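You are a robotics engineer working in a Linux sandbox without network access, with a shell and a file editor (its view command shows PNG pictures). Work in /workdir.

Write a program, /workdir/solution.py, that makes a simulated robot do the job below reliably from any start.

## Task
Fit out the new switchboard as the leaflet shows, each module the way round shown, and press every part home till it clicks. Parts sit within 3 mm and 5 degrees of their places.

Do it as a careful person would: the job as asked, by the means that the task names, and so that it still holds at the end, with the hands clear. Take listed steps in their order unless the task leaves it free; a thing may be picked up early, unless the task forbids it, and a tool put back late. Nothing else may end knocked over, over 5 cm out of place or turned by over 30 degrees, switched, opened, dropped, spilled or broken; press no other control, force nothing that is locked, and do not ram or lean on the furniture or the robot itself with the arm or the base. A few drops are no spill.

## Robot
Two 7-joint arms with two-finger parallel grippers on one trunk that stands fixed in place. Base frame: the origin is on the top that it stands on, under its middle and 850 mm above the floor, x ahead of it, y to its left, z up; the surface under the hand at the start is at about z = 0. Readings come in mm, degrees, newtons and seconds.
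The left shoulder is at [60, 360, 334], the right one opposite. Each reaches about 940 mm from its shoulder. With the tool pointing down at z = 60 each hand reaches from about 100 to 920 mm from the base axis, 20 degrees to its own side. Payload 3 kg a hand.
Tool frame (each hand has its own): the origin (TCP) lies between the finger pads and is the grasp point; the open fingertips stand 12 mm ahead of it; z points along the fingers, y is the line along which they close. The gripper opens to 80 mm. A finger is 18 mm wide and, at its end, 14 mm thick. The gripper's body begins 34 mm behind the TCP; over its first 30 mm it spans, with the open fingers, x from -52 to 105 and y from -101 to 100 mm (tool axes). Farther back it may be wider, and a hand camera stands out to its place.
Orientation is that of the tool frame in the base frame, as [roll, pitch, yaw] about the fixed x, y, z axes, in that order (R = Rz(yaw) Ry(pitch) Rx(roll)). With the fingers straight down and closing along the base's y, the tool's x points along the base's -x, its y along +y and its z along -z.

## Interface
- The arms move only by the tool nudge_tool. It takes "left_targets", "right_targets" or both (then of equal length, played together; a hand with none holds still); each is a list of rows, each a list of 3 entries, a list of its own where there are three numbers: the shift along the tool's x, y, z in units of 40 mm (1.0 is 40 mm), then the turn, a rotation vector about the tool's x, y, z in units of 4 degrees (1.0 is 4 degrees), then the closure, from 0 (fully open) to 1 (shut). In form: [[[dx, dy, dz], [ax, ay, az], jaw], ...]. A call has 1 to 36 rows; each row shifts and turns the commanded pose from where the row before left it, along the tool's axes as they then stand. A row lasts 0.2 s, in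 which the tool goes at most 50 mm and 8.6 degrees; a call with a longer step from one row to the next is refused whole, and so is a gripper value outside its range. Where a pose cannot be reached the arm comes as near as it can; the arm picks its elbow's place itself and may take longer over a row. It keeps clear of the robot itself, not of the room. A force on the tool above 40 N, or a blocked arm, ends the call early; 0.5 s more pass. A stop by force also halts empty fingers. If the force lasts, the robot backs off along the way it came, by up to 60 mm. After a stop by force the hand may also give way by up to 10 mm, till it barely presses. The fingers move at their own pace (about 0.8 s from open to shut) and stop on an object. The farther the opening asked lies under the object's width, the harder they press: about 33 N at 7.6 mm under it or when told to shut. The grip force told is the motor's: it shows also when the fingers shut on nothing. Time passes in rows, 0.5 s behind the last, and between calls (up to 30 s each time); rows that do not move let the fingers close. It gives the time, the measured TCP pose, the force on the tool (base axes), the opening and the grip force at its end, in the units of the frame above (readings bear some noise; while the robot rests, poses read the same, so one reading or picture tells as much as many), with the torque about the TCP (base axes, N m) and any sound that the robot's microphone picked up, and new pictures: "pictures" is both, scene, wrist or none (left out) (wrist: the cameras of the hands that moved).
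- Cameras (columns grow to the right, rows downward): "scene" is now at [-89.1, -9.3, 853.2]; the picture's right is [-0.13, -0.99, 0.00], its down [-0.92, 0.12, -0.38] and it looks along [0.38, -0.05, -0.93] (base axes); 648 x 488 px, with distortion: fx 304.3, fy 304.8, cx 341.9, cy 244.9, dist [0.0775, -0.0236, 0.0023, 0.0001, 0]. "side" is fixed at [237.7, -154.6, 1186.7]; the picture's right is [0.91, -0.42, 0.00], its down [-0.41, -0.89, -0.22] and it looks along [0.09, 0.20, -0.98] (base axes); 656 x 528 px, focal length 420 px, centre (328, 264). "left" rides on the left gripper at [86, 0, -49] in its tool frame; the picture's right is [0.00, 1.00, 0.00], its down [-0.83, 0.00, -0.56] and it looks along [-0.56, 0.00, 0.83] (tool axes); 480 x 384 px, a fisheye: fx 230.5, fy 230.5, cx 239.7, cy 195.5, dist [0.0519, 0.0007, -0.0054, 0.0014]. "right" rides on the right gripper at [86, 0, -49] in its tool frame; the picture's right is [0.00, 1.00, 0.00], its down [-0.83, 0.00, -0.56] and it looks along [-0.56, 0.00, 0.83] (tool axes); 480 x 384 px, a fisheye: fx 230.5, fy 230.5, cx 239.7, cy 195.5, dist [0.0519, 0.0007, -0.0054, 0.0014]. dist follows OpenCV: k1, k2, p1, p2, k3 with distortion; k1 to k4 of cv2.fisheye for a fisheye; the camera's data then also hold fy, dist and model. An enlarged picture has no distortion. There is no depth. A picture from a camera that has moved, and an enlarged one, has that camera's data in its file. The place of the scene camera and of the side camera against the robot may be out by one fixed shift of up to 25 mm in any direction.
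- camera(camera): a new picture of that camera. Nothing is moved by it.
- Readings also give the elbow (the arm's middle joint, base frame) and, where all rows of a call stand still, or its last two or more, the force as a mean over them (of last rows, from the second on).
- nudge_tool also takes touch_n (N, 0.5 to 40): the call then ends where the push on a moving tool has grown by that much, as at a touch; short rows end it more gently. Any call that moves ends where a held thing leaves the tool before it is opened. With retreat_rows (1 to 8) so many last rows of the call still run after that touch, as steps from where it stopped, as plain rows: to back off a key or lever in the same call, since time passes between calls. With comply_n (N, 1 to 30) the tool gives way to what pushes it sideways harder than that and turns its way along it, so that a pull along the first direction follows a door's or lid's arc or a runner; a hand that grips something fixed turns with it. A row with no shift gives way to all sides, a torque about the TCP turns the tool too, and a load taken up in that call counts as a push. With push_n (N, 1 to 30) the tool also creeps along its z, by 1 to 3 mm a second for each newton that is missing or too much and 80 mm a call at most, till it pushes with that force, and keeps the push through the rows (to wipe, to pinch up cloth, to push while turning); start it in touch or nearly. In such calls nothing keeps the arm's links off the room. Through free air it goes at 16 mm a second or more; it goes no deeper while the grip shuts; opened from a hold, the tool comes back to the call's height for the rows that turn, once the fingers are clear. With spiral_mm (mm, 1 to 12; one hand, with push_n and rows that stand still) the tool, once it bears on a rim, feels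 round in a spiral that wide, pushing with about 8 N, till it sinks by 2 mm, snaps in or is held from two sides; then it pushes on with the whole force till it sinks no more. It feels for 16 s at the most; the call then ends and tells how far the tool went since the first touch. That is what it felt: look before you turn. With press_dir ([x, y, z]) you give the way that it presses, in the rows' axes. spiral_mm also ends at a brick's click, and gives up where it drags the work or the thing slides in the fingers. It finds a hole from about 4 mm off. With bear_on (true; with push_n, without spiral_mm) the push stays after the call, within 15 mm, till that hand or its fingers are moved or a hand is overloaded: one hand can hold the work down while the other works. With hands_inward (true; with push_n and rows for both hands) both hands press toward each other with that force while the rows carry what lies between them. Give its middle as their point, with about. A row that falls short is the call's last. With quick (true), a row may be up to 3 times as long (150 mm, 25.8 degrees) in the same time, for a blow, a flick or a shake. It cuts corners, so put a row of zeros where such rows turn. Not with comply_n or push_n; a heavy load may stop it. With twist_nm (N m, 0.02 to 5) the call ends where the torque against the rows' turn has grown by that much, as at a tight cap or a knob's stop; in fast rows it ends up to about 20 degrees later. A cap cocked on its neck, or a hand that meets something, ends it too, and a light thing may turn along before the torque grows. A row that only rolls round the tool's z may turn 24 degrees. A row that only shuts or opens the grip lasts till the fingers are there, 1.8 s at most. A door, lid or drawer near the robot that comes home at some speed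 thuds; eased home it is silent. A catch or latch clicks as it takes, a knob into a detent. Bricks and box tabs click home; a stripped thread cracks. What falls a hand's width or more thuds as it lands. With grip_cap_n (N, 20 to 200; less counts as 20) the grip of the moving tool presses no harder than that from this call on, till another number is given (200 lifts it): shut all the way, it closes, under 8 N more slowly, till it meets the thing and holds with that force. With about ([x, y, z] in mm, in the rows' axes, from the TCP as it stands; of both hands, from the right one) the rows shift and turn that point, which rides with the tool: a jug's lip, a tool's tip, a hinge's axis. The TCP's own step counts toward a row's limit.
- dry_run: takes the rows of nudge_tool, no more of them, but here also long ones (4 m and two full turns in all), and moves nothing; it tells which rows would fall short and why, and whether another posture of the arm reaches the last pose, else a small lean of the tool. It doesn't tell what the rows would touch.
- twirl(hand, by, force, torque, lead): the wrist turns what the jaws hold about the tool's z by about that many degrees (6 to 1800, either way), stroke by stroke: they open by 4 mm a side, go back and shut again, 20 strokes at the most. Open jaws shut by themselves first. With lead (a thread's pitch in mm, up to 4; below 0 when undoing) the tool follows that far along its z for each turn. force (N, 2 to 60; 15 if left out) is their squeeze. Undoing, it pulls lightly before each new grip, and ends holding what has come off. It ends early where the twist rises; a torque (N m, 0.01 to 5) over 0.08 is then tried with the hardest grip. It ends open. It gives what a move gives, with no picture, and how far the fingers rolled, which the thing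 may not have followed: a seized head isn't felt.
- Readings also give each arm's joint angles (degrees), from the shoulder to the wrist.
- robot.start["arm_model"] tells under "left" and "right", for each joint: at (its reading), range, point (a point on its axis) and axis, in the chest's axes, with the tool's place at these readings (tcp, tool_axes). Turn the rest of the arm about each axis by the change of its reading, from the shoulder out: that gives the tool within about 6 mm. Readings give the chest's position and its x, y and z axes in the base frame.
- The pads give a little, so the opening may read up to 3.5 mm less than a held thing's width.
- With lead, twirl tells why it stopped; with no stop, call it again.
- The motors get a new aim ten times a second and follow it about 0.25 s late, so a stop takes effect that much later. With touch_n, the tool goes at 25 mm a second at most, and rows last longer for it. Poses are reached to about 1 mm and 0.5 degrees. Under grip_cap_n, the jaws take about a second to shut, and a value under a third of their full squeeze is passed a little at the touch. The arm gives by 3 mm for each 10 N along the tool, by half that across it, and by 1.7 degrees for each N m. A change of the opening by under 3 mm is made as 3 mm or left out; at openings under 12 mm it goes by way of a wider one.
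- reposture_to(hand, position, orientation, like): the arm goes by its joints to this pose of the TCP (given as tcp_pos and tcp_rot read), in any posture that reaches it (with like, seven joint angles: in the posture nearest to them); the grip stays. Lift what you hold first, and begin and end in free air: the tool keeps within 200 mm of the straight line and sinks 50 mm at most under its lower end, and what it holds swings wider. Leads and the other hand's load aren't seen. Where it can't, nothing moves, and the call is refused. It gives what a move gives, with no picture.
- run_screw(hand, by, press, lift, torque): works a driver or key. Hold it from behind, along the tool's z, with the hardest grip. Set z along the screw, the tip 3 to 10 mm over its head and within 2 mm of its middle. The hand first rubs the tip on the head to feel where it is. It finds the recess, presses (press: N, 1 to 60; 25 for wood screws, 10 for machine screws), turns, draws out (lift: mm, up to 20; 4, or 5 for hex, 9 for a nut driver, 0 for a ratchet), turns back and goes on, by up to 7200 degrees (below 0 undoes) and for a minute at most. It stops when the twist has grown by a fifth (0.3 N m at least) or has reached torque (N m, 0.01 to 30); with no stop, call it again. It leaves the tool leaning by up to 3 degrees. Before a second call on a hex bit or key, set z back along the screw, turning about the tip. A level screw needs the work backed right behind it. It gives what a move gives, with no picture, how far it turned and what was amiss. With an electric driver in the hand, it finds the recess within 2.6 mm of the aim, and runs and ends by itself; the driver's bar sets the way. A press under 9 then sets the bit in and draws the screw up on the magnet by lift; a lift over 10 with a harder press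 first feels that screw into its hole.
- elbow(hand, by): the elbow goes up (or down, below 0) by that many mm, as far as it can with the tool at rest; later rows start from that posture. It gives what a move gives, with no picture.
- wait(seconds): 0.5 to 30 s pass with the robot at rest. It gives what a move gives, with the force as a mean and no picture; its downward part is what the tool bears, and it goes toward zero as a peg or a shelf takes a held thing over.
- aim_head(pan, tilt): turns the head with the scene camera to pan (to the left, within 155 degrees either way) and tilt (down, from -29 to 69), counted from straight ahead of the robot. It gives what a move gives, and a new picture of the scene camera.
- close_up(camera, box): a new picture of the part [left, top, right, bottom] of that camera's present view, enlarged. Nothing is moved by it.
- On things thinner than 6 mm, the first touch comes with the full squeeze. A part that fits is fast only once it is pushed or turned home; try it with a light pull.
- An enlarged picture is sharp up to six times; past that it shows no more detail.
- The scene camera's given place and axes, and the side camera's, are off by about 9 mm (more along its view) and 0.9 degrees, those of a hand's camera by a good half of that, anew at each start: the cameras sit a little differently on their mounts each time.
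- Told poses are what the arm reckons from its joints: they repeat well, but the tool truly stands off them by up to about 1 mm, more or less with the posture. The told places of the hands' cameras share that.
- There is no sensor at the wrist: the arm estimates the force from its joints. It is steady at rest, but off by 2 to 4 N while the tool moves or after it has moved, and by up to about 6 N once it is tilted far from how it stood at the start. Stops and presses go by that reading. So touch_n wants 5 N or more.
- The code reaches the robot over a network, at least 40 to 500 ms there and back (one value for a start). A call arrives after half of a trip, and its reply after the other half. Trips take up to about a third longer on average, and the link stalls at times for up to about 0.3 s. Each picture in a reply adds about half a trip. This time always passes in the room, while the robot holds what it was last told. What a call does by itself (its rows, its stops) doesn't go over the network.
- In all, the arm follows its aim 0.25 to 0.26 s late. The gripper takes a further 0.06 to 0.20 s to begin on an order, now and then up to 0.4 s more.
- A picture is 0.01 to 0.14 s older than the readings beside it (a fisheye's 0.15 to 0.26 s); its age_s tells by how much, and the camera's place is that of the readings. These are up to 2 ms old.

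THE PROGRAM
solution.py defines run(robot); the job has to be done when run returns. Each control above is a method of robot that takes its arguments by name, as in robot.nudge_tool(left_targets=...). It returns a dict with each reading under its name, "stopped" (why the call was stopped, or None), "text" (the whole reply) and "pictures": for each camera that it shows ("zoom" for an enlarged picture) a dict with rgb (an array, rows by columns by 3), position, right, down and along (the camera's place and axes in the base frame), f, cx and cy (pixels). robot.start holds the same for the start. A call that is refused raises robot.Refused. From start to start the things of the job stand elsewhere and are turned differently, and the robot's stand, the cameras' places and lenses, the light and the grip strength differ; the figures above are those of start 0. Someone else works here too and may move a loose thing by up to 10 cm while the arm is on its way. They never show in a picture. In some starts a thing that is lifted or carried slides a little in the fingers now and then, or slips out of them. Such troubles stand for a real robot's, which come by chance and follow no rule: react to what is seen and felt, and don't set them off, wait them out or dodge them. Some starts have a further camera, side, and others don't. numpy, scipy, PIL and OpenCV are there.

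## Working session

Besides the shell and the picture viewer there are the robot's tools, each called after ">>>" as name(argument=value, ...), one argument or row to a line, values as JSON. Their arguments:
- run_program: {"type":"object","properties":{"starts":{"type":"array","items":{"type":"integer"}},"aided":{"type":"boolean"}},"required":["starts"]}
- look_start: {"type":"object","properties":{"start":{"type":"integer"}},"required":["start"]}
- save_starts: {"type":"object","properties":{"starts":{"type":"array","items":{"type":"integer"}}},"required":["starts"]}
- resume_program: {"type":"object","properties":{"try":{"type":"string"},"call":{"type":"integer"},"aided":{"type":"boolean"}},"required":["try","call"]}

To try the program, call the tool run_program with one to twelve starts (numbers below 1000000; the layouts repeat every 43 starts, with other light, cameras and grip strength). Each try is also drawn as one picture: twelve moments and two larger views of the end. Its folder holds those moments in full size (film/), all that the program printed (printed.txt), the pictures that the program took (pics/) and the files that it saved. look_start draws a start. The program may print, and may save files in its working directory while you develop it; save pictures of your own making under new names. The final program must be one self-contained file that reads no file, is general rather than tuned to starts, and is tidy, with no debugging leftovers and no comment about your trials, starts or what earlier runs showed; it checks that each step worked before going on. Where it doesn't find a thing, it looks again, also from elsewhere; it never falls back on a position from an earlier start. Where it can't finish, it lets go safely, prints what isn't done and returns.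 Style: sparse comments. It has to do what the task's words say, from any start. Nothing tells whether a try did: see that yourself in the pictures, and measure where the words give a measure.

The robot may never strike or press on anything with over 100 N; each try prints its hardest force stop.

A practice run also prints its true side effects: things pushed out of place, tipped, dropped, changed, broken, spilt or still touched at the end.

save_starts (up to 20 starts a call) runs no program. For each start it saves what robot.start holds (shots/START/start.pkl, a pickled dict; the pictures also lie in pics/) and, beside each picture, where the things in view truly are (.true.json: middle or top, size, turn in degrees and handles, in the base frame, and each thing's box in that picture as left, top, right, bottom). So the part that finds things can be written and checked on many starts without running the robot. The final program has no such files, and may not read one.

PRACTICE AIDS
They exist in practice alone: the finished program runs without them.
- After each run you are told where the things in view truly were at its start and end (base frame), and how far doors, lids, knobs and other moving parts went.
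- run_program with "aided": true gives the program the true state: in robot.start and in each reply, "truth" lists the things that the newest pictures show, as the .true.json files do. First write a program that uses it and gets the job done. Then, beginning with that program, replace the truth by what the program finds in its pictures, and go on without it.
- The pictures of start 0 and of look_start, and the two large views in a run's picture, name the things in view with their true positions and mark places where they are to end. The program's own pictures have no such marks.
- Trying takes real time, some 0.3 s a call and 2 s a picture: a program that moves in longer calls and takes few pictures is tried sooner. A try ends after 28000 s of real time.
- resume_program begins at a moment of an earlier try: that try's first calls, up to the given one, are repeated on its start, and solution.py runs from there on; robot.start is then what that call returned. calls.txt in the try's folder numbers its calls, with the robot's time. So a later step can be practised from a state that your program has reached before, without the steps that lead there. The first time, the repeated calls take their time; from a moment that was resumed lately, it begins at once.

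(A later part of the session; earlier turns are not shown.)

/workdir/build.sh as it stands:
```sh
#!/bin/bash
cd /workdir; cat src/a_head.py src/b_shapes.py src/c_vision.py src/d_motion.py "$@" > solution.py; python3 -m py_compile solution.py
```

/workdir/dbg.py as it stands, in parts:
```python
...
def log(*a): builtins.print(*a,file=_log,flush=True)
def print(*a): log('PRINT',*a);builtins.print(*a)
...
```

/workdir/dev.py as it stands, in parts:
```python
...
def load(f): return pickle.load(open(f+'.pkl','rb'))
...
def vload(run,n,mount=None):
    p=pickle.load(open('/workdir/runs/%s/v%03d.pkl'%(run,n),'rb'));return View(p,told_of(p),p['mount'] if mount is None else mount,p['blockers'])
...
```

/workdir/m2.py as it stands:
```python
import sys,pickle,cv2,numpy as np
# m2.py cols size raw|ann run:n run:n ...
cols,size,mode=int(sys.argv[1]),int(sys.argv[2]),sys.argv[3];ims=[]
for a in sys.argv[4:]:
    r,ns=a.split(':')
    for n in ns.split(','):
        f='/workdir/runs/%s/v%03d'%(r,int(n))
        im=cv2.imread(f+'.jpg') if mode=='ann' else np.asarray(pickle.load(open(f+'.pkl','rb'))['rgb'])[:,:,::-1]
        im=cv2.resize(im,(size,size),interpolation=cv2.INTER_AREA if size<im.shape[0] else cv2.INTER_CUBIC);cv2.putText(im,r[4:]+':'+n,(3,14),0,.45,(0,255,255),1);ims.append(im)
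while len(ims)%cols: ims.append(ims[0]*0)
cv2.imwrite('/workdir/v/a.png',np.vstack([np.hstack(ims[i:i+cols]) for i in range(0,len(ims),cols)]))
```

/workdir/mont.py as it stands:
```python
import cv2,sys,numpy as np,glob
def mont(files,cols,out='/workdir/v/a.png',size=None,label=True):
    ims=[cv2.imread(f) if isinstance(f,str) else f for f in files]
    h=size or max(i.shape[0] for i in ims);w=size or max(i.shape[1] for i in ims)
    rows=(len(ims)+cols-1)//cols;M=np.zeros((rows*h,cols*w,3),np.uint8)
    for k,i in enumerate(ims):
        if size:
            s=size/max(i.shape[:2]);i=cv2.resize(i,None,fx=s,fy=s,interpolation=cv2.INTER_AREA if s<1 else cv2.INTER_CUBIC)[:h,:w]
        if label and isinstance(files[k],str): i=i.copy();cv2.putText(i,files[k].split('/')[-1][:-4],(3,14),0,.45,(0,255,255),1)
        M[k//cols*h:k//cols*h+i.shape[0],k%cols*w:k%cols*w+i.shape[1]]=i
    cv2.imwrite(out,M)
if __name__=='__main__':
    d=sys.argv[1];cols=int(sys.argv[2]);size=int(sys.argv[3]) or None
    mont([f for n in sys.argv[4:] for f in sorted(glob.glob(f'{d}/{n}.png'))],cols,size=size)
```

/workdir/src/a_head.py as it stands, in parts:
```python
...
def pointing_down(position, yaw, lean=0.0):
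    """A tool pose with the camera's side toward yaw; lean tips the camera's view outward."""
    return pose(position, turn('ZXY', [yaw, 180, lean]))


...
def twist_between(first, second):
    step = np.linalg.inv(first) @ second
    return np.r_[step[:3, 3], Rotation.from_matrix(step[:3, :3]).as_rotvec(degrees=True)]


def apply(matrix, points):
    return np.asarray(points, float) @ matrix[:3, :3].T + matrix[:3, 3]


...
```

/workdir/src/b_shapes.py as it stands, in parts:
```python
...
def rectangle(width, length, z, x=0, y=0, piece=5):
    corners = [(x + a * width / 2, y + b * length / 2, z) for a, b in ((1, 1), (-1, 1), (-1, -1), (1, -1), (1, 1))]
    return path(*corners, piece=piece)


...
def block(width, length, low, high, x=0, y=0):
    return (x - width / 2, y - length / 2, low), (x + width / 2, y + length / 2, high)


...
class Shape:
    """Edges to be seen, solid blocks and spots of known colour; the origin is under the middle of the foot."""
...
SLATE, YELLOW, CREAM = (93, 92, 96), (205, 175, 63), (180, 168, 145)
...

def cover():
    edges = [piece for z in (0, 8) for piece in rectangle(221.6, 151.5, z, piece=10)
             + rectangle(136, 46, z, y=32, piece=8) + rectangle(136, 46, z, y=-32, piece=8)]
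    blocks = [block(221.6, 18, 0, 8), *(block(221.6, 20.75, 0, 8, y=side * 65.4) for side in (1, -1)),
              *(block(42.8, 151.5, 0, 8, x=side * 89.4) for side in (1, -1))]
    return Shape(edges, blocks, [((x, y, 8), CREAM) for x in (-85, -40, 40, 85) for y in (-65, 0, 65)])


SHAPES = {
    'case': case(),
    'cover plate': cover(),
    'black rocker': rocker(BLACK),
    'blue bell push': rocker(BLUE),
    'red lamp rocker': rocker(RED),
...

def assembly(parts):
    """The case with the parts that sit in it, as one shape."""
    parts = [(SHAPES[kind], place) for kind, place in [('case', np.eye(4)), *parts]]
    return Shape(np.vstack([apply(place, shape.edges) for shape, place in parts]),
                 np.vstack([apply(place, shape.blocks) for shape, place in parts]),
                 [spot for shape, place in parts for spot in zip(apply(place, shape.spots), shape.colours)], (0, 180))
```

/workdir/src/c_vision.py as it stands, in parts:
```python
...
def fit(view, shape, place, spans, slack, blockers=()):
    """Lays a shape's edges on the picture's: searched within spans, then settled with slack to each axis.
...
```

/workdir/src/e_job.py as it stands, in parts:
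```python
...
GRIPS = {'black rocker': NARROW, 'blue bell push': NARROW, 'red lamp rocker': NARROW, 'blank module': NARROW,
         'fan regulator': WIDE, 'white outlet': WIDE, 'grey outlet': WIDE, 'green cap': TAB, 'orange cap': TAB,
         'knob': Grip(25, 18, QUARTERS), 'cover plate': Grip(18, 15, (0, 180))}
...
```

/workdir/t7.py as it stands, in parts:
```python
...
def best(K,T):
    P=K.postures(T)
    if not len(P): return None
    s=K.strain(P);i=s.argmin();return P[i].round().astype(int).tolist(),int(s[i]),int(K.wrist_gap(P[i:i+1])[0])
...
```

```bash
cd /workdir && find runs -name 'lf*' | head; python3 -c "
import cv2,glob
for f in sorted(glob.glob('runs/003_start1/?_zoom.png')): print(f,cv2.imread(f).shape)"
```

```text
runs/010_start13/lf.pkl
runs/010_start13/lf.png
runs/010_start27/lf.pkl
runs/010_start27/lf.png
runs/010_start4/lf.pkl
runs/010_start4/lf.png
runs/010_start22/lf.pkl
runs/010_start22/lf.png
runs/010_start2/lf.pkl
runs/010_start2/lf.png
runs/003_start1/a_zoom.png (488, 648, 3)
runs/003_start1/b_zoom.png (488, 648, 3)
runs/003_start1/c_zoom.png (488, 648, 3)
runs/003_start1/d_zoom.png (488, 648, 3)
runs/003_start1/e_zoom.png (488, 648, 3)
runs/003_start1/f_zoom.png (488, 648, 3)
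runs/003_start1/g_zoom.png (488, 648, 3)
runs/003_start1/h_zoom.png (480, 480, 3)
```

```bash
cd /workdir && python3 -c "
import cv2
im=cv2.imread('runs/010_start13/lf.png');print(im.shape)
cv2.imwrite('v/a.png',cv2.resize(im,None,fx=2,fy=2,interpolation=cv2.INTER_CUBIC))"
```

```text
(480, 480, 3)
```

View /workdir/v/a.png

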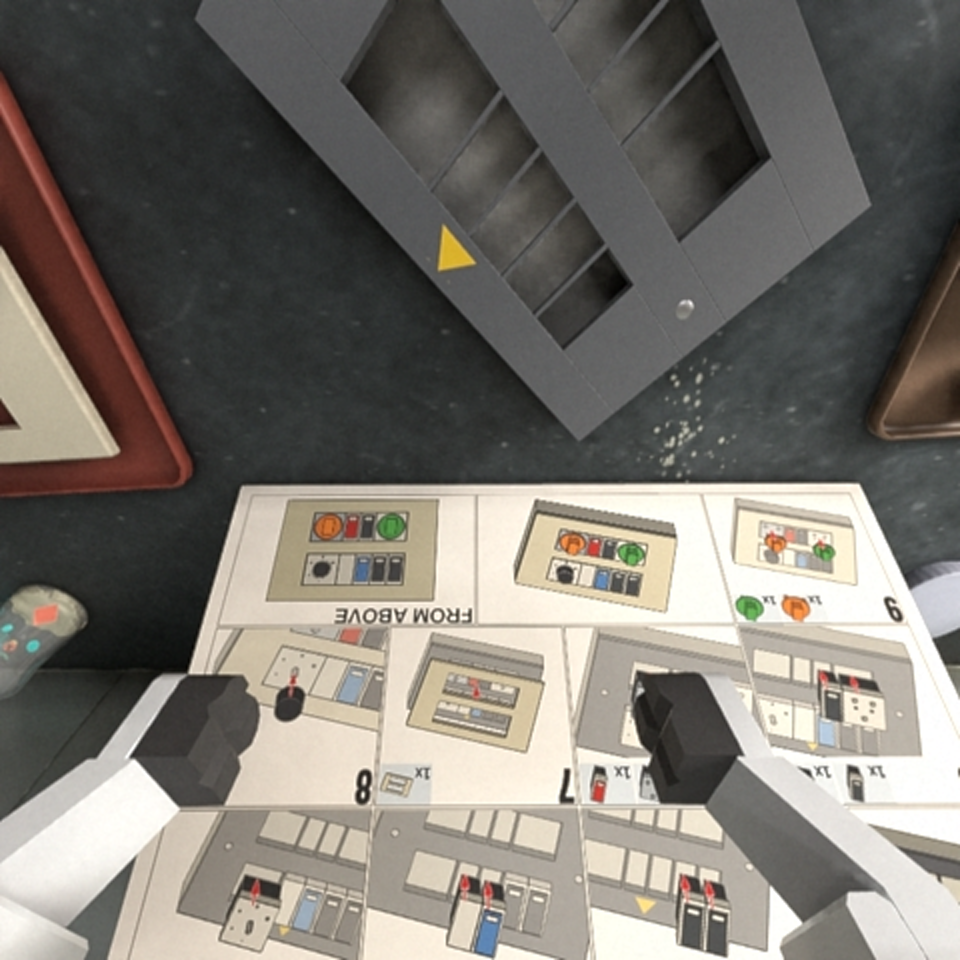

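```bash
cd /workdir && grep -A22 '== cover' runs/017_start8/log.txt runs/017_start27/log.txt runs/017_start3/log.txt -h | cut -c1-200; python3 m2.py 3 420 raw 017_start8:69,70,71 017_start27:60,61,62
```

```text
===== cover plate t 728.2 call 454
[v054] [v055] [v056] calib [  -1.44    0.43   -1.47    0.14   -0.1    -0.09  220.92 -138.13    9.26] [0.65, 0.66, 0.62] 0.2453280189980954
[v057] [v058] close cover plate [ 313.95 -393.63   16.  ] 90.2 sup 0.75 ev 67 cost 133
close cover plate [ 314.1  -436.38   16.  ] -89.8 sup 0.36 ev 3 cost 149
[v059] close cover plate [ 313.39 -393.72   16.  ] -89.8 sup 0.73 ev 71 cost 138
close cover plate [ 313.3  -361.82   16.  ] -89.9 sup 0.34 ev 1 cost 134
[v060] close cover plate [ 313.62 -394.09   16.  ] 90.2 sup 0.72 ev 62 cost 133
close cover plate [ 313.48 -351.4    16.  ] 90.2 sup 0.47 ev 15 cost 135
[v061] close cover plate [ 313.69 -393.93   16.  ] -89.8 sup 0.77 ev 80 cost 138
close cover plate [ 313.61 -362.11   16.  ] 90.1 sup 0.35 ev 1 cost 134
[v062] close cover plate [ 313.34 -394.31   16.  ] -89.8 sup 0.71 ev 68 cost 138
[v063] close cover plate [ 313.71 -393.59   16.  ] 90.2 sup 0.74 ev 65 cost 133
close cover plate [ 313.87 -436.32   16.  ] 90.2 sup 0.37 ev 5 cost 133
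[v064] close cover plate [ 313.65 -393.65   16.  ] -89.8 sup 0.73 ev 72 cost 138
close cover plate [ 313.55 -361.64   16.  ] 90.2 sup 0.36 ev 4 cost 134
[v065] close cover plate [ 313.67 -393.78   16.  ] 90.2 sup 0.74 ev 61 cost 133
[v066] close cover plate [ 313.5  -393.88   16.  ] -89.8 sup 0.72 ev 70 cost 138
[v067] close cover plate [ 313.91 -393.68   16.  ] 90.2 sup 0.73 ev 63 cost 133
close cover plate [ 314.08 -436.41   16.  ] -89.7 sup 0.36 ev 3 cost 149
[v068] close cover plate [ 313.54 -393.71   16.  ] 90.2 sup 0.75 ev 75 cost 133
lower end [-0.09 -0.49  0.1 ] [ 2.9 -0.1 -0.2]
gripped 16.4 42.9
  -- over t 904.2 call 555
--
===== cover plate t 613.0 call 424
[v053] [v054] [v055] calib [  -1.6    -8.22   -0.26    0.57   -0.2    -0.17  287.7  -141.64   53.23] [0.54, 0.58, 0.52] 0.3093966912073962
[v056] [v057] close cover plate [ 300.29 -498.04   16.  ] -85.0 sup 0.72 ev 72 cost 145
[v058] close cover plate [ 301.1 -498.9   16. ] 95.0 sup 0.81 ev 80 cost 104
close cover plate [ 304.83 -541.5    16.  ] 95.0 sup 0.40 ev 12 cost 116
[v059] close cover plate [ 300.52 -499.08   16.  ] 95.0 sup 0.69 ev 65 cost 104
lower end [-0.13 -0.25 -0.3 ] [0.4 0.8 0.7]
gripped 16.4 35.2
  -- over t 730.9 call 493
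[v060] held [-1.13  0.71 -0.37  0.1  -0.01 -0.05] 0.72
case [-0.19  0.02  0.18] 0.46
lower end [ 0.41 -0.34  1.  ] [1.6 0.1 3.5]
depth 8.33802779210987
[v061] [v062] inspect [ 0.47 -1.29  8.39  0.17  0.31  0.08] 0.68
  -- placed t 738.3 call 501
lower end [-0.07  0.19  4.6 ] [1.9 0.3 2.4]
  press 2.6/1 2.6/5 2.5/9 2.5/12 2.4/17 2.4/20 2.4/25 2.3/28 2.3/33 2.3/36 NO CLICK
lower end [ 0.68 -0.07  3.5 ] [0.8 0.5 5.2]
  press 1.5/5 0.8/8 0.6/15 0.5/20 0.5/29 0.5/34 NO CLICK
lower end [ 0.33 -0.11  3.7 ] [0.3 0.4 5.5]
  press 1.7/4 1.3/6 0.5/8 0.5/11 0.5/16 0.4/19 0.4/25 0.4/27 0.4/33 0.3/35 NO CLICK
[v063] inspect [-1.29 -0.1   0.07 -0.2   0.32 -0.12] 0.51
===== knob t 789.7 call 541
--
===== cover plate t 628.3 call 446
[v057] [v058] [v059] calib [  1.6    1.27   5.37  -0.62  -0.42  -0.27 259.8   10.77  20.91] [0.6, 0.64, 0.64] 0.290955489783812
[v060] [v061] close cover plate [ 287.28 -334.04   16.  ] 100.3 sup 0.69 ev 65 cost 73
lower end [0.17 0.57 0.4 ] [ 0.9  0.5 -0.2]
gripped 16.6 35.8
  -- over t 718.4 call 499
[v062] held [-1.98  0.21 -1.13  0.14 -0.7   0.52] 0.47
case [ 1.26 -1.    0.12] 0.49
[v063] held [ 0.03  0.29 -0.16  0.15 -0.15  0.08] 0.46
case [ 0.2   0.04 -0.04] 0.55
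lower end [-0.18 -0.47  2.4 ] [0.4 0.7 1.5]
depth 8.808728969991229
[v064] [v065] inspect [ 2.01 -1.39  8.35  0.14  0.07 -0.02] 0.72
  -- placed t 727.2 call 509
lower end [0.2  0.63 4.7 ] [0.9 1.8 0.8]
  press 2.7/1 2.8/6 2.8/8 2.8/10 2.7/15 1.1/10 1.1/4 1.1/6 1.0/11 1.0/14 1.0/19 1.0/21 0.9/26 0.9/29 0.9/34 NO CLICK
lower end [-0.29 -0.07  9.3 ] [ 0.7 -0.1  3.2]
  press 7.3/3 5.9/3 5.9/8 5.9/11 5.8/17 5.8/20 5.8/26 5.7/28 5.7/35 NO CLICK
lower end [ 0.4  -0.27  3.3 ] [0.8 0.6 1. ]
  press 1.3/1 1.3/6 1.3/19 1.2/11 1.2/16 1.2/18 1.2/24 1.1/26 1.0/30 1.0/33 1.3/1 1.1/6 1.1/9 1.1/13 1.0/16 1.0/18 1.0/23 1.0/25 1.0/30 0.8/33 NO CLICK
[v066] inspect [ 0.71 -0.1  -0.6  -0.19 -0.22 -0.03] 0.48
===== knob t 791.9 call 568
[v067] close knob [378.68 315.62   4.  ] 45.0 sup 0.87 ev 13 cost 136
```

View /workdir/v/a.png

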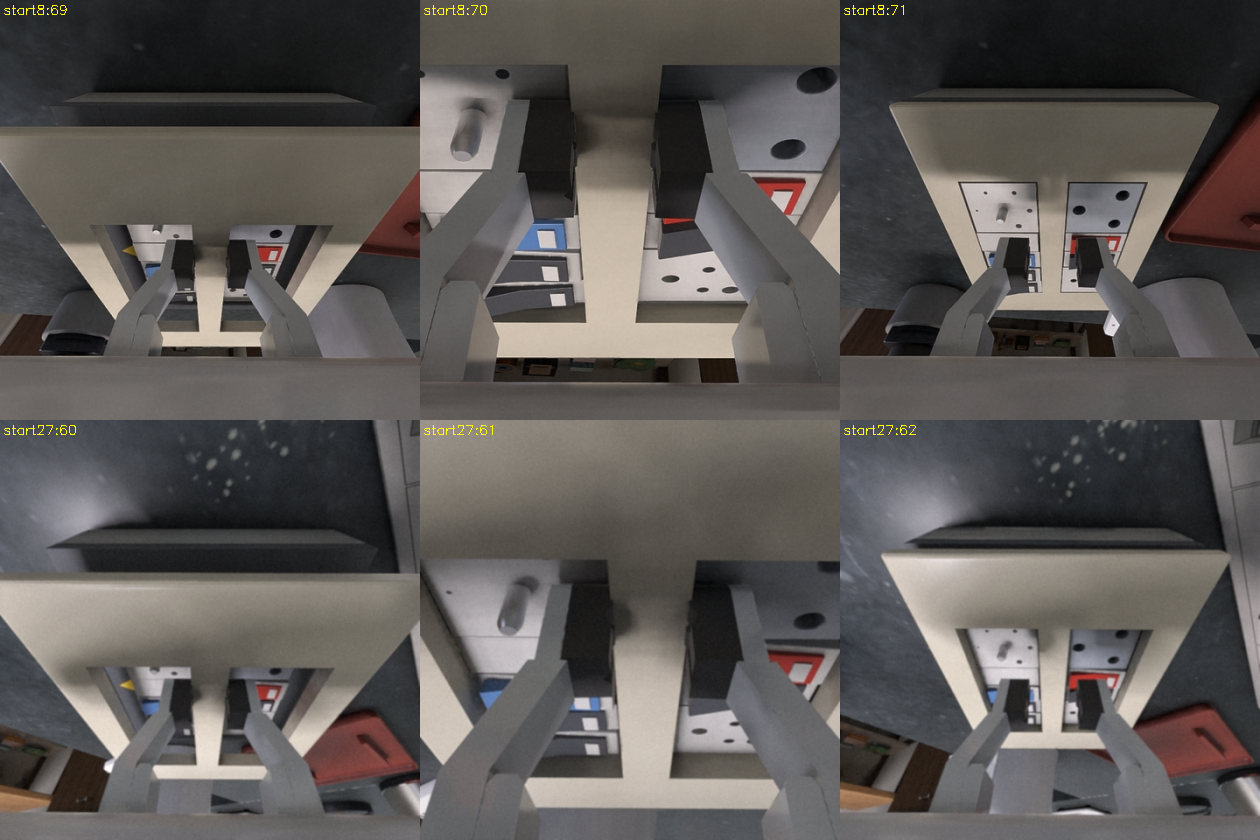

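```bash
cd /workdir && cat truth.py | head -30; python3 - <<'E'
import json,glob
for s in range(0,30,3):
    d={}
    for f in glob.glob(f'shots/{s}/pics/*.true.json'):
        j=json.load(open(f))
        for t in (j if isinstance(j,list) else j.get('things',j)):
            d[t['name']]=t
    print(s,{k[:9]:round(v.get('yaw',v.get('turn',0))) for k,v in d.items() if any(w in k for w in ('cover','case','blank','cap','knob','red l'))})
E
cat runs/017_start8/printed.txt | head -40; cat t12.py
```

```text
import pickle,json,glob,numpy as np
def truth(i):
    T={}
    for f in glob.glob(f'/workdir/shots/{i}/pics/*.true.json'):
        for t in json.load(open(f))['things']:
            if 'size' in t: T[(t['name'],tuple(t['centre']))]=t
    return list(T.values())
0 {'switchboa': -139, 'blank mod': -90, 'red lamp ': -90, 'black fan': -90, 'green saf': -90, 'cover pla': -95, 'orange sa': -90}
3 {'switchboa': 20, 'blank mod': -90, 'red lamp ': -90, 'black fan': -90, 'green saf': -90, 'cover pla': -80, 'orange sa': -90}
6 {'switchboa': 133, 'blank mod': -92, 'red lamp ': -92, 'black fan': -92, 'green saf': -92, 'cover pla': -87, 'orange sa': -92}
9 {'switchboa': 111, 'blank mod': -94, 'red lamp ': -94, 'black fan': -94, 'green saf': -94, 'cover pla': -90, 'orange sa': -94}
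12 {'switchboa': 69, 'blank mod': -93, 'red lamp ': -93, 'black fan': -93, 'green saf': -93, 'cover pla': -88, 'orange sa': -93}
15 {'switchboa': -102, 'blank mod': -89, 'red lamp ': -89, 'black fan': -89, 'green saf': -89, 'cover pla': -90, 'orange sa': -89}
18 {'switchboa': 121, 'blank mod': -92, 'red lamp ': -92, 'black fan': -92, 'green saf': -92, 'cover pla': -83, 'orange sa': -92}
21 {'switchboa': 101, 'blank mod': -89, 'red lamp ': -89, 'black fan': -89, 'green saf': -89, 'cover pla': -91, 'orange sa': -89}
24 {'switchboa': -23, 'blank mod': -90, 'red lamp ': -90, 'black fan': -90, 'green saf': -90, 'cover pla': -101, 'orange sa': -90}
27 {'switchboa': 54, 'blank mod': -90, 'red lamp ': -90, 'black fan': -90, 'green saf': -90, 'cover pla': -85, 'orange sa': -90}
from dev import *
import re
exec(open('src/d_motion.py').read());exec(open('src/e_job.py').read())
for run in sys.argv[1:]:
    kind=None;o=[]
    for l in open(f'runs/{run}/log.txt'):
        m=re.match('===== (.*) t ',l)
        if m: kind=m[1];first=True
        m=re.search(r'\[v(\d+)\] held',l)
        if m and first and kind!='cover plate':
            first=False;v=vload(run,int(m[1]));tool=v.blockers[0][0];g=GRIPS[kind];best=None
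            for yaw in g.yaws:
                h=tool@np.linalg.inv(pointing_down((0,0,g.height),yaw))
                p,b=fit(v,SHAPES[kind],h,[3,3,5,0,0,0],[3,3,3,1,1,0 if kind=='knob' else 1])
                if best is None or b.mean()>best[1]: best=(np.linalg.inv(tool)@p)[:3,3]-[0,0,g.height],b.mean()
            o.append('%s %s %.2f'%(kind[:5],best[0].round(1),best[1]))
    print(run,*o,sep='\n   ')
```

```bash
cd /workdir && python3 - <<'E'
s=open('src/b_shapes.py').read()
a=s.index('def cover():');b=s.index('SHAPES = {')
s=s[:a]+'''def cover():
    edges = rectangle(222.1, 151.3, 7.45, piece=10) + rectangle(221.6, 151.9, 1.1, piece=10)
    edges += [piece for z in (0, 8) for y in (32.05, -32.05) for piece in rectangle(136.1, 46.2, z, y=y, piece=8)]
    blocks = [block(221.6, 17.9, 0, 7.45), *(block(221.6, 20.5, 0, 7.45, y=side * 65.4) for side in (1, -1)),
              *(block(42.8, 151.3, 0, 7.45, x=side * 89.45) for side in (1, -1)), block(140, 17.9, 0, 8),
              *(block(140, 2, 0, 8, y=side * 56.15) for side in (1, -1)),
              *(block(2, 114, 0, 8, x=side * 69.05) for side in (1, -1))]
    return Shape(edges, blocks, [((x, y, 8), CREAM) for x in (-85, -40, 40, 85) for y in (-65, 0, 65)])


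'''+s[b:]
a=s.index('def assembly(')
s=s[:a]+'''def joined(parts, lookalikes=(0,)):
    """Parts at places that differ by quarter turns, as one shape."""
    parts = [(SHAPES[kind], place) for kind, place in parts]
    return Shape(np.vstack([apply(place, shape.edges) for shape, place in parts]),
                 np.vstack([np.sort(apply(place, shape.blocks), axis=1) for shape, place in parts]),
                 [spot for shape, place in parts for spot in zip(apply(place, shape.spots), shape.colours)], lookalikes)


def assembly(parts):
    return joined([('case', np.eye(4)), *parts], (0, 180))
'''
open('src/b_shapes.py','w').write(s)
E
cat > t15.py <<'E'
from dev import *
import re
exec(open('src/d_motion.py').read());exec(open('src/e_job.py').read())
for run in sys.argv[1:]:
    kind=None;o=[]
    for l in open(f'runs/{run}/log.txt'):
        m=re.match('===== (.*) t ',l)
        if m: kind=m[1];first=True
        m=re.search(r'\[v(\d+)\] held',l)
        if m and first:
            first=False;v=vload(run,int(m[1]));tool=v.blockers[0][0];g=GRIPS[kind];best=None
            for yaw in g.yaws[:1 if kind=='knob' else 4]:
              for sl in ((45,-45) if kind=='cover plate' else (0,)):
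                hold=pointing_down((sl,0,g.height),yaw);S=joined([(kind,np.linalg.inv(hold))]);t=time.time()
                p,b=fit(v,S,tool,[3,1,6,0,6,0],[2,.7,3,.4,3,.5]);p,b=fit(v,S,p,[1,1,1,0,1,0],[2,.7,3,.4,3,.5]);t=time.time()-t
                p0,b0=fit(v,S,tool,[3,1,6,0,0,0],[2,.7,3,.4,.4,.5])
                if best is None or b.mean()>best[1]: best=twist_between(tool,p),b.mean(),twist_between(tool,p0),b0.mean(),t,apply(p,[0,0,g.height])-apply(p0,[0,0,g.height])
            o.append('%s %s %.2f | %s %.2f t%.1f foot %s'%(kind[:7],best[0].round(1),best[1],best[2].round(1),best[3],best[4],best[5].round(1)))
    print(run,*o,sep='\n   ')
E
python3 t15.py 017_start3 017_start8 017_start27
```

```text
017_start3
   black r [ 1.1  0.3  0.1 -0.1  0.2  0.4] 0.80 | [ 0.7  0.3  0.3 -0.1  0.   0.3] 0.79 t0.0 foot [-0.1  0.5  0.2]
   black r [ 0.1  0.3  1.6 -0.2  0.1  0.4] 0.86 | [ 0.   0.3  1.7 -0.1  0.1  0.3] 0.86 t0.0 foot [-0.   0.1  0. ]
   blue be [-1.4 -0.3 -0.5  0.  -0.7  0.3] 0.79 | [-1.3 -0.3 -0.5  0.  -0.2  0.1] 0.77 t0.0 foot [-0.1  0.5 -0.1]
   blank m [ 0.2  0.6 -0.1 -0.2  0.7  0.2] 0.81 | [-0.4  0.7  0.3 -0.1  0.1  0.2] 0.79 t0.0 foot [-0.3  0.9  0.4]
   fan reg [-1.1 -0.  -0.4  0.2  0.1  0. ] 0.80 | [-1.1 -0.  -0.4  0.1  0.   0. ] 0.80 t0.0 foot [ 0. -0.  0.]
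   white o [ 2.6 -0.6 -0.8 -0.1  0.1  0.1] 0.82 | [ 2.5 -0.6 -0.7 -0.1  0.   0.1] 0.82 t0.0 foot [0.1 0.  0.1]
   black r [-0.5  0.5  0.5 -0.1 -0.   0.4] 0.83 | [-0.5  0.5  0.5 -0.1 -0.   0.3] 0.83 t0.0 foot [0. 0. 0.]
   red lam [ 0.8  0.2  0.4 -0.2 -0.1  0.4] 0.85 | [ 0.8  0.2  0.4 -0.1 -0.1  0.3] 0.85 t0.0 foot [ 0.1 -0.  -0. ]
   grey ou [ 0.7  0.1  2.7  0.1 -1.1  0.1] 0.83 | [ 0.8  0.   2.6  0.  -0.5  0.1] 0.80 t0.0 foot [ 0.2 -0.5 -0.1]
   cover p [-1.8 -0.5  1.3  0.   4.5 -0.6] 0.85 | [-2.9 -0.6  1.2  0.1  0.5 -0.2] 0.38 t0.1 foot [ 2.1  0.7 -0. ]
   knob [ 0.9 -0.2 -1.5  0.   3.4 -0. ] 0.77 | [ 0.3 -0.1 -0.6  0.   0.1  0. ] 0.64 t0.0 foot [ 0.7 -1.5  1. ]
   green c [ 1.   0.2 -0.8 -0.  -0.9  0.1] 0.83 | [ 0.9  0.2 -0.7 -0.  -0.1  0. ] 0.81 t0.0 foot [ 0.1 -0.2  0.1]
   orange  [ 0.2  0.4 -0.1 -0.  -1.9  0.1] 0.80 | [-0.7  0.4  0.8 -0.  -0.   0.1] 0.80 t0.0 foot [0.  0.  0.9]
017_start8
   black r [ 0.   0.4  0.7  0.2  1.6 -0.1] 0.77 | [-0.   0.4  0.4  0.   0.1 -0. ] 0.76 t0.0 foot [-0.2  1.  -0.3]
   black r [-1.   0.5  2.4 -0.1 -0.   0. ] 0.80 | [-0.9  0.6  2.4 -0.1 -0.   0. ] 0.80 t0.0 foot [ 0. -0. -0.]
   blue be [-1.1 -0.1  0.9  0.1 -0.7 -0.1] 0.73 | [-1.  -0.1  0.9  0.1 -0.2 -0.1] 0.72 t0.0 foot [-0.1  0.4 -0. ]
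   blank m [0.8 0.4 0.  0.1 0.8 0. ] 0.81 | [ 0.9  0.4  0.3 -0.  -0.   0.1] 0.77 t0.0 foot [-0.1  0.4  0.3]
   fan reg [-0.9  0.3  0.3 -0.1  0.2  0.1] 0.78 | [-0.9  0.3  0.3 -0.1  0.1  0.1] 0.78 t0.0 foot [ 0.  0. -0.]
   white o [-0.4  0.6  2.3 -0.   0.1  0.1] 0.81 | [-0.4  0.5  2.3 -0.   0.1  0.1] 0.81 t0.0 foot [-0.  0.  0.]
   black r [-0.5  0.2  1.2 -0.   1.6 -0.1] 0.76 | [-0.9  0.2  1.2 -0.   0.1  0. ] 0.77 t0.0 foot [-0.2  1.4 -0. ]
   red lam [ 0.9  0.3  0.1 -0.   0.8 -0.1] 0.80 | [ 0.1  0.3  0.6 -0.1  0.1 -0. ] 0.77 t0.0 foot [-0.3  1.2  0.5]
   grey ou [-0.   0.5  0.5 -0.   0.7 -0. ] 0.79 | [-0.2  0.5  0.6 -0.1  0.4 -0. ] 0.78 t0.0 foot [-0.1  0.3  0.1]
   cover p [-0.6 -0.8 -0.3  0.  -0.1 -0. ] 0.85 | [-0.6 -0.8 -0.3  0.  -0.1 -0. ] 0.85 t0.1 foot [-0. -0.  0.]
   knob [ 0.4 -0.4 -1.7  0.   3.6 -0. ] 0.70 | [-0.5 -0.2 -0.6  0.   0.1 -0. ] 0.64 t0.0 foot [ 0.5 -1.9  1.2]
   green c [-0.9  0.2  3.4 -0.1 -0.  -0.1] 0.82 | [-0.9  0.2  3.4 -0.  -0.  -0. ] 0.82 t0.0 foot [ 0. -0. -0.]
   orange  [-0.8  0.5  0.5 -0.  -0.7 -0.1] 0.77 | [-0.7  0.5  0.4 -0.  -0.1 -0. ] 0.76 t0.0 foot [ 0.1 -0.4 -0.1]
017_start27
   black r [-0.2  1.   0.3  0.1  0.1  0.1] 0.76 | [-0.3  1.   0.4  0.   0.   0.1] 0.76 t0.0 foot [-0.1  0.   0. ]
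   black r [-0.5 -0.5  0.5 -0.  -0.5 -0.2] 0.78 | [-0.4 -0.5  0.5 -0.  -0.1 -0.2] 0.77 t0.0 foot [-0.3  0.2 -0. ]
   blue be [-1.3  0.3  0.3 -0.2  0.1  0. ] 0.82 | [-1.4  0.3  0.4 -0.1  0.   0.1] 0.82 t0.0 foot [-0.1  0.1  0.1]
   blank m [ 0.4 -0.7 -0.2 -0.  -0.4 -0.1] 0.75 | [ 1.  -0.8 -0.6 -0.   0.  -0. ] 0.76 t0.0 foot [-0.7  0.5 -0.4]
   fan reg [-0.2  0.4  0.4 -0.1 -0.1  0.3] 0.76 | [-0.1  0.4  0.4 -0.1 -0.1  0.2] 0.76 t0.0 foot [ 0.1 -0.1 -0.1]
   white o [ 1.3 -0.2 -0.7 -0.1 -0.1 -0.1] 0.72 | [ 1.2 -0.2 -0.6 -0.  -0.1 -0.1] 0.72 t0.0 foot [ 0.  -0.1  0.1]
   black r [ 0.2  0.7 -0.2  0.   0.4  0. ] 0.79 | [ 0.   0.7 -0.1  0.   0.1  0. ] 0.79 t0.0 foot [-0.3  0.2  0.1]
   red lam [-0.   0.7  0.2 -0.   0.3 -0. ] 0.81 | [-0.2  0.7  0.3 -0.   0.2 -0.1] 0.81 t0.0 foot [-0.3  0.2  0.1]
   grey ou [ 0.2 -0.5 -0.2 -0.2 -0.3  0.1] 0.75 | [ 0.2 -0.5 -0.2 -0.1 -0.1  0.1] 0.74 t0.0 foot [-0.1  0.1 -0. ]
   cover p [-0.2 -0.6 -0.4  0.1 -0.1  0.2] 0.90 | [-0.2 -0.7 -0.4  0.1 -0.1  0.1] 0.90 t0.1 foot [ 0. -0. -0.]
   knob [ 0.4 -0.3 -0.5  0.1  1.4 -0. ] 0.80 | [ 0.2 -0.3 -0.2  0.   0.1  0. ] 0.76 t0.0 foot [ 0.5 -0.4  0.3]
   green c [-1.   0.4 -0.  -0.  -0.5  0. ] 0.73 | [-1.   0.3 -0.  -0.  -0.1  0. ] 0.72 t0.0 foot [ 0.2 -0.1 -0. ]
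   orange  [-0.  -0.4 -1.5  0.  -0.4  0.1] 0.69 | [ 0.  -0.4 -1.6  0.  -0.   0. ] 0.69 t0.0 foot [-0.2  0.2 -0.1]
```

```bash
cd /workdir && for r in 3 8 27; do grep -A16 '== knob' runs/017_start$r/log.txt | grep -o '\[v[0-9]*\] [a-z]*' | tr '\n' ' '; echo; done; python3 m2.py 4 360 raw 017_start3:67,68,69,70 017_start27:64,65,66,67
```

```text
[v067] close [v068] held [v069]  [v070] inspect [v071] inspect [v072] close 
[v073] close [v074] held [v075]  [v076] inspect [v077] inspect [v078]  [v079]  [v080]  [v081]  [v082]  [v083]  [v084]  [v085]  [v086]  [v087] close 
[v064] close [v065] held [v066]  [v067] inspect [v068] inspect [v069] close 
```

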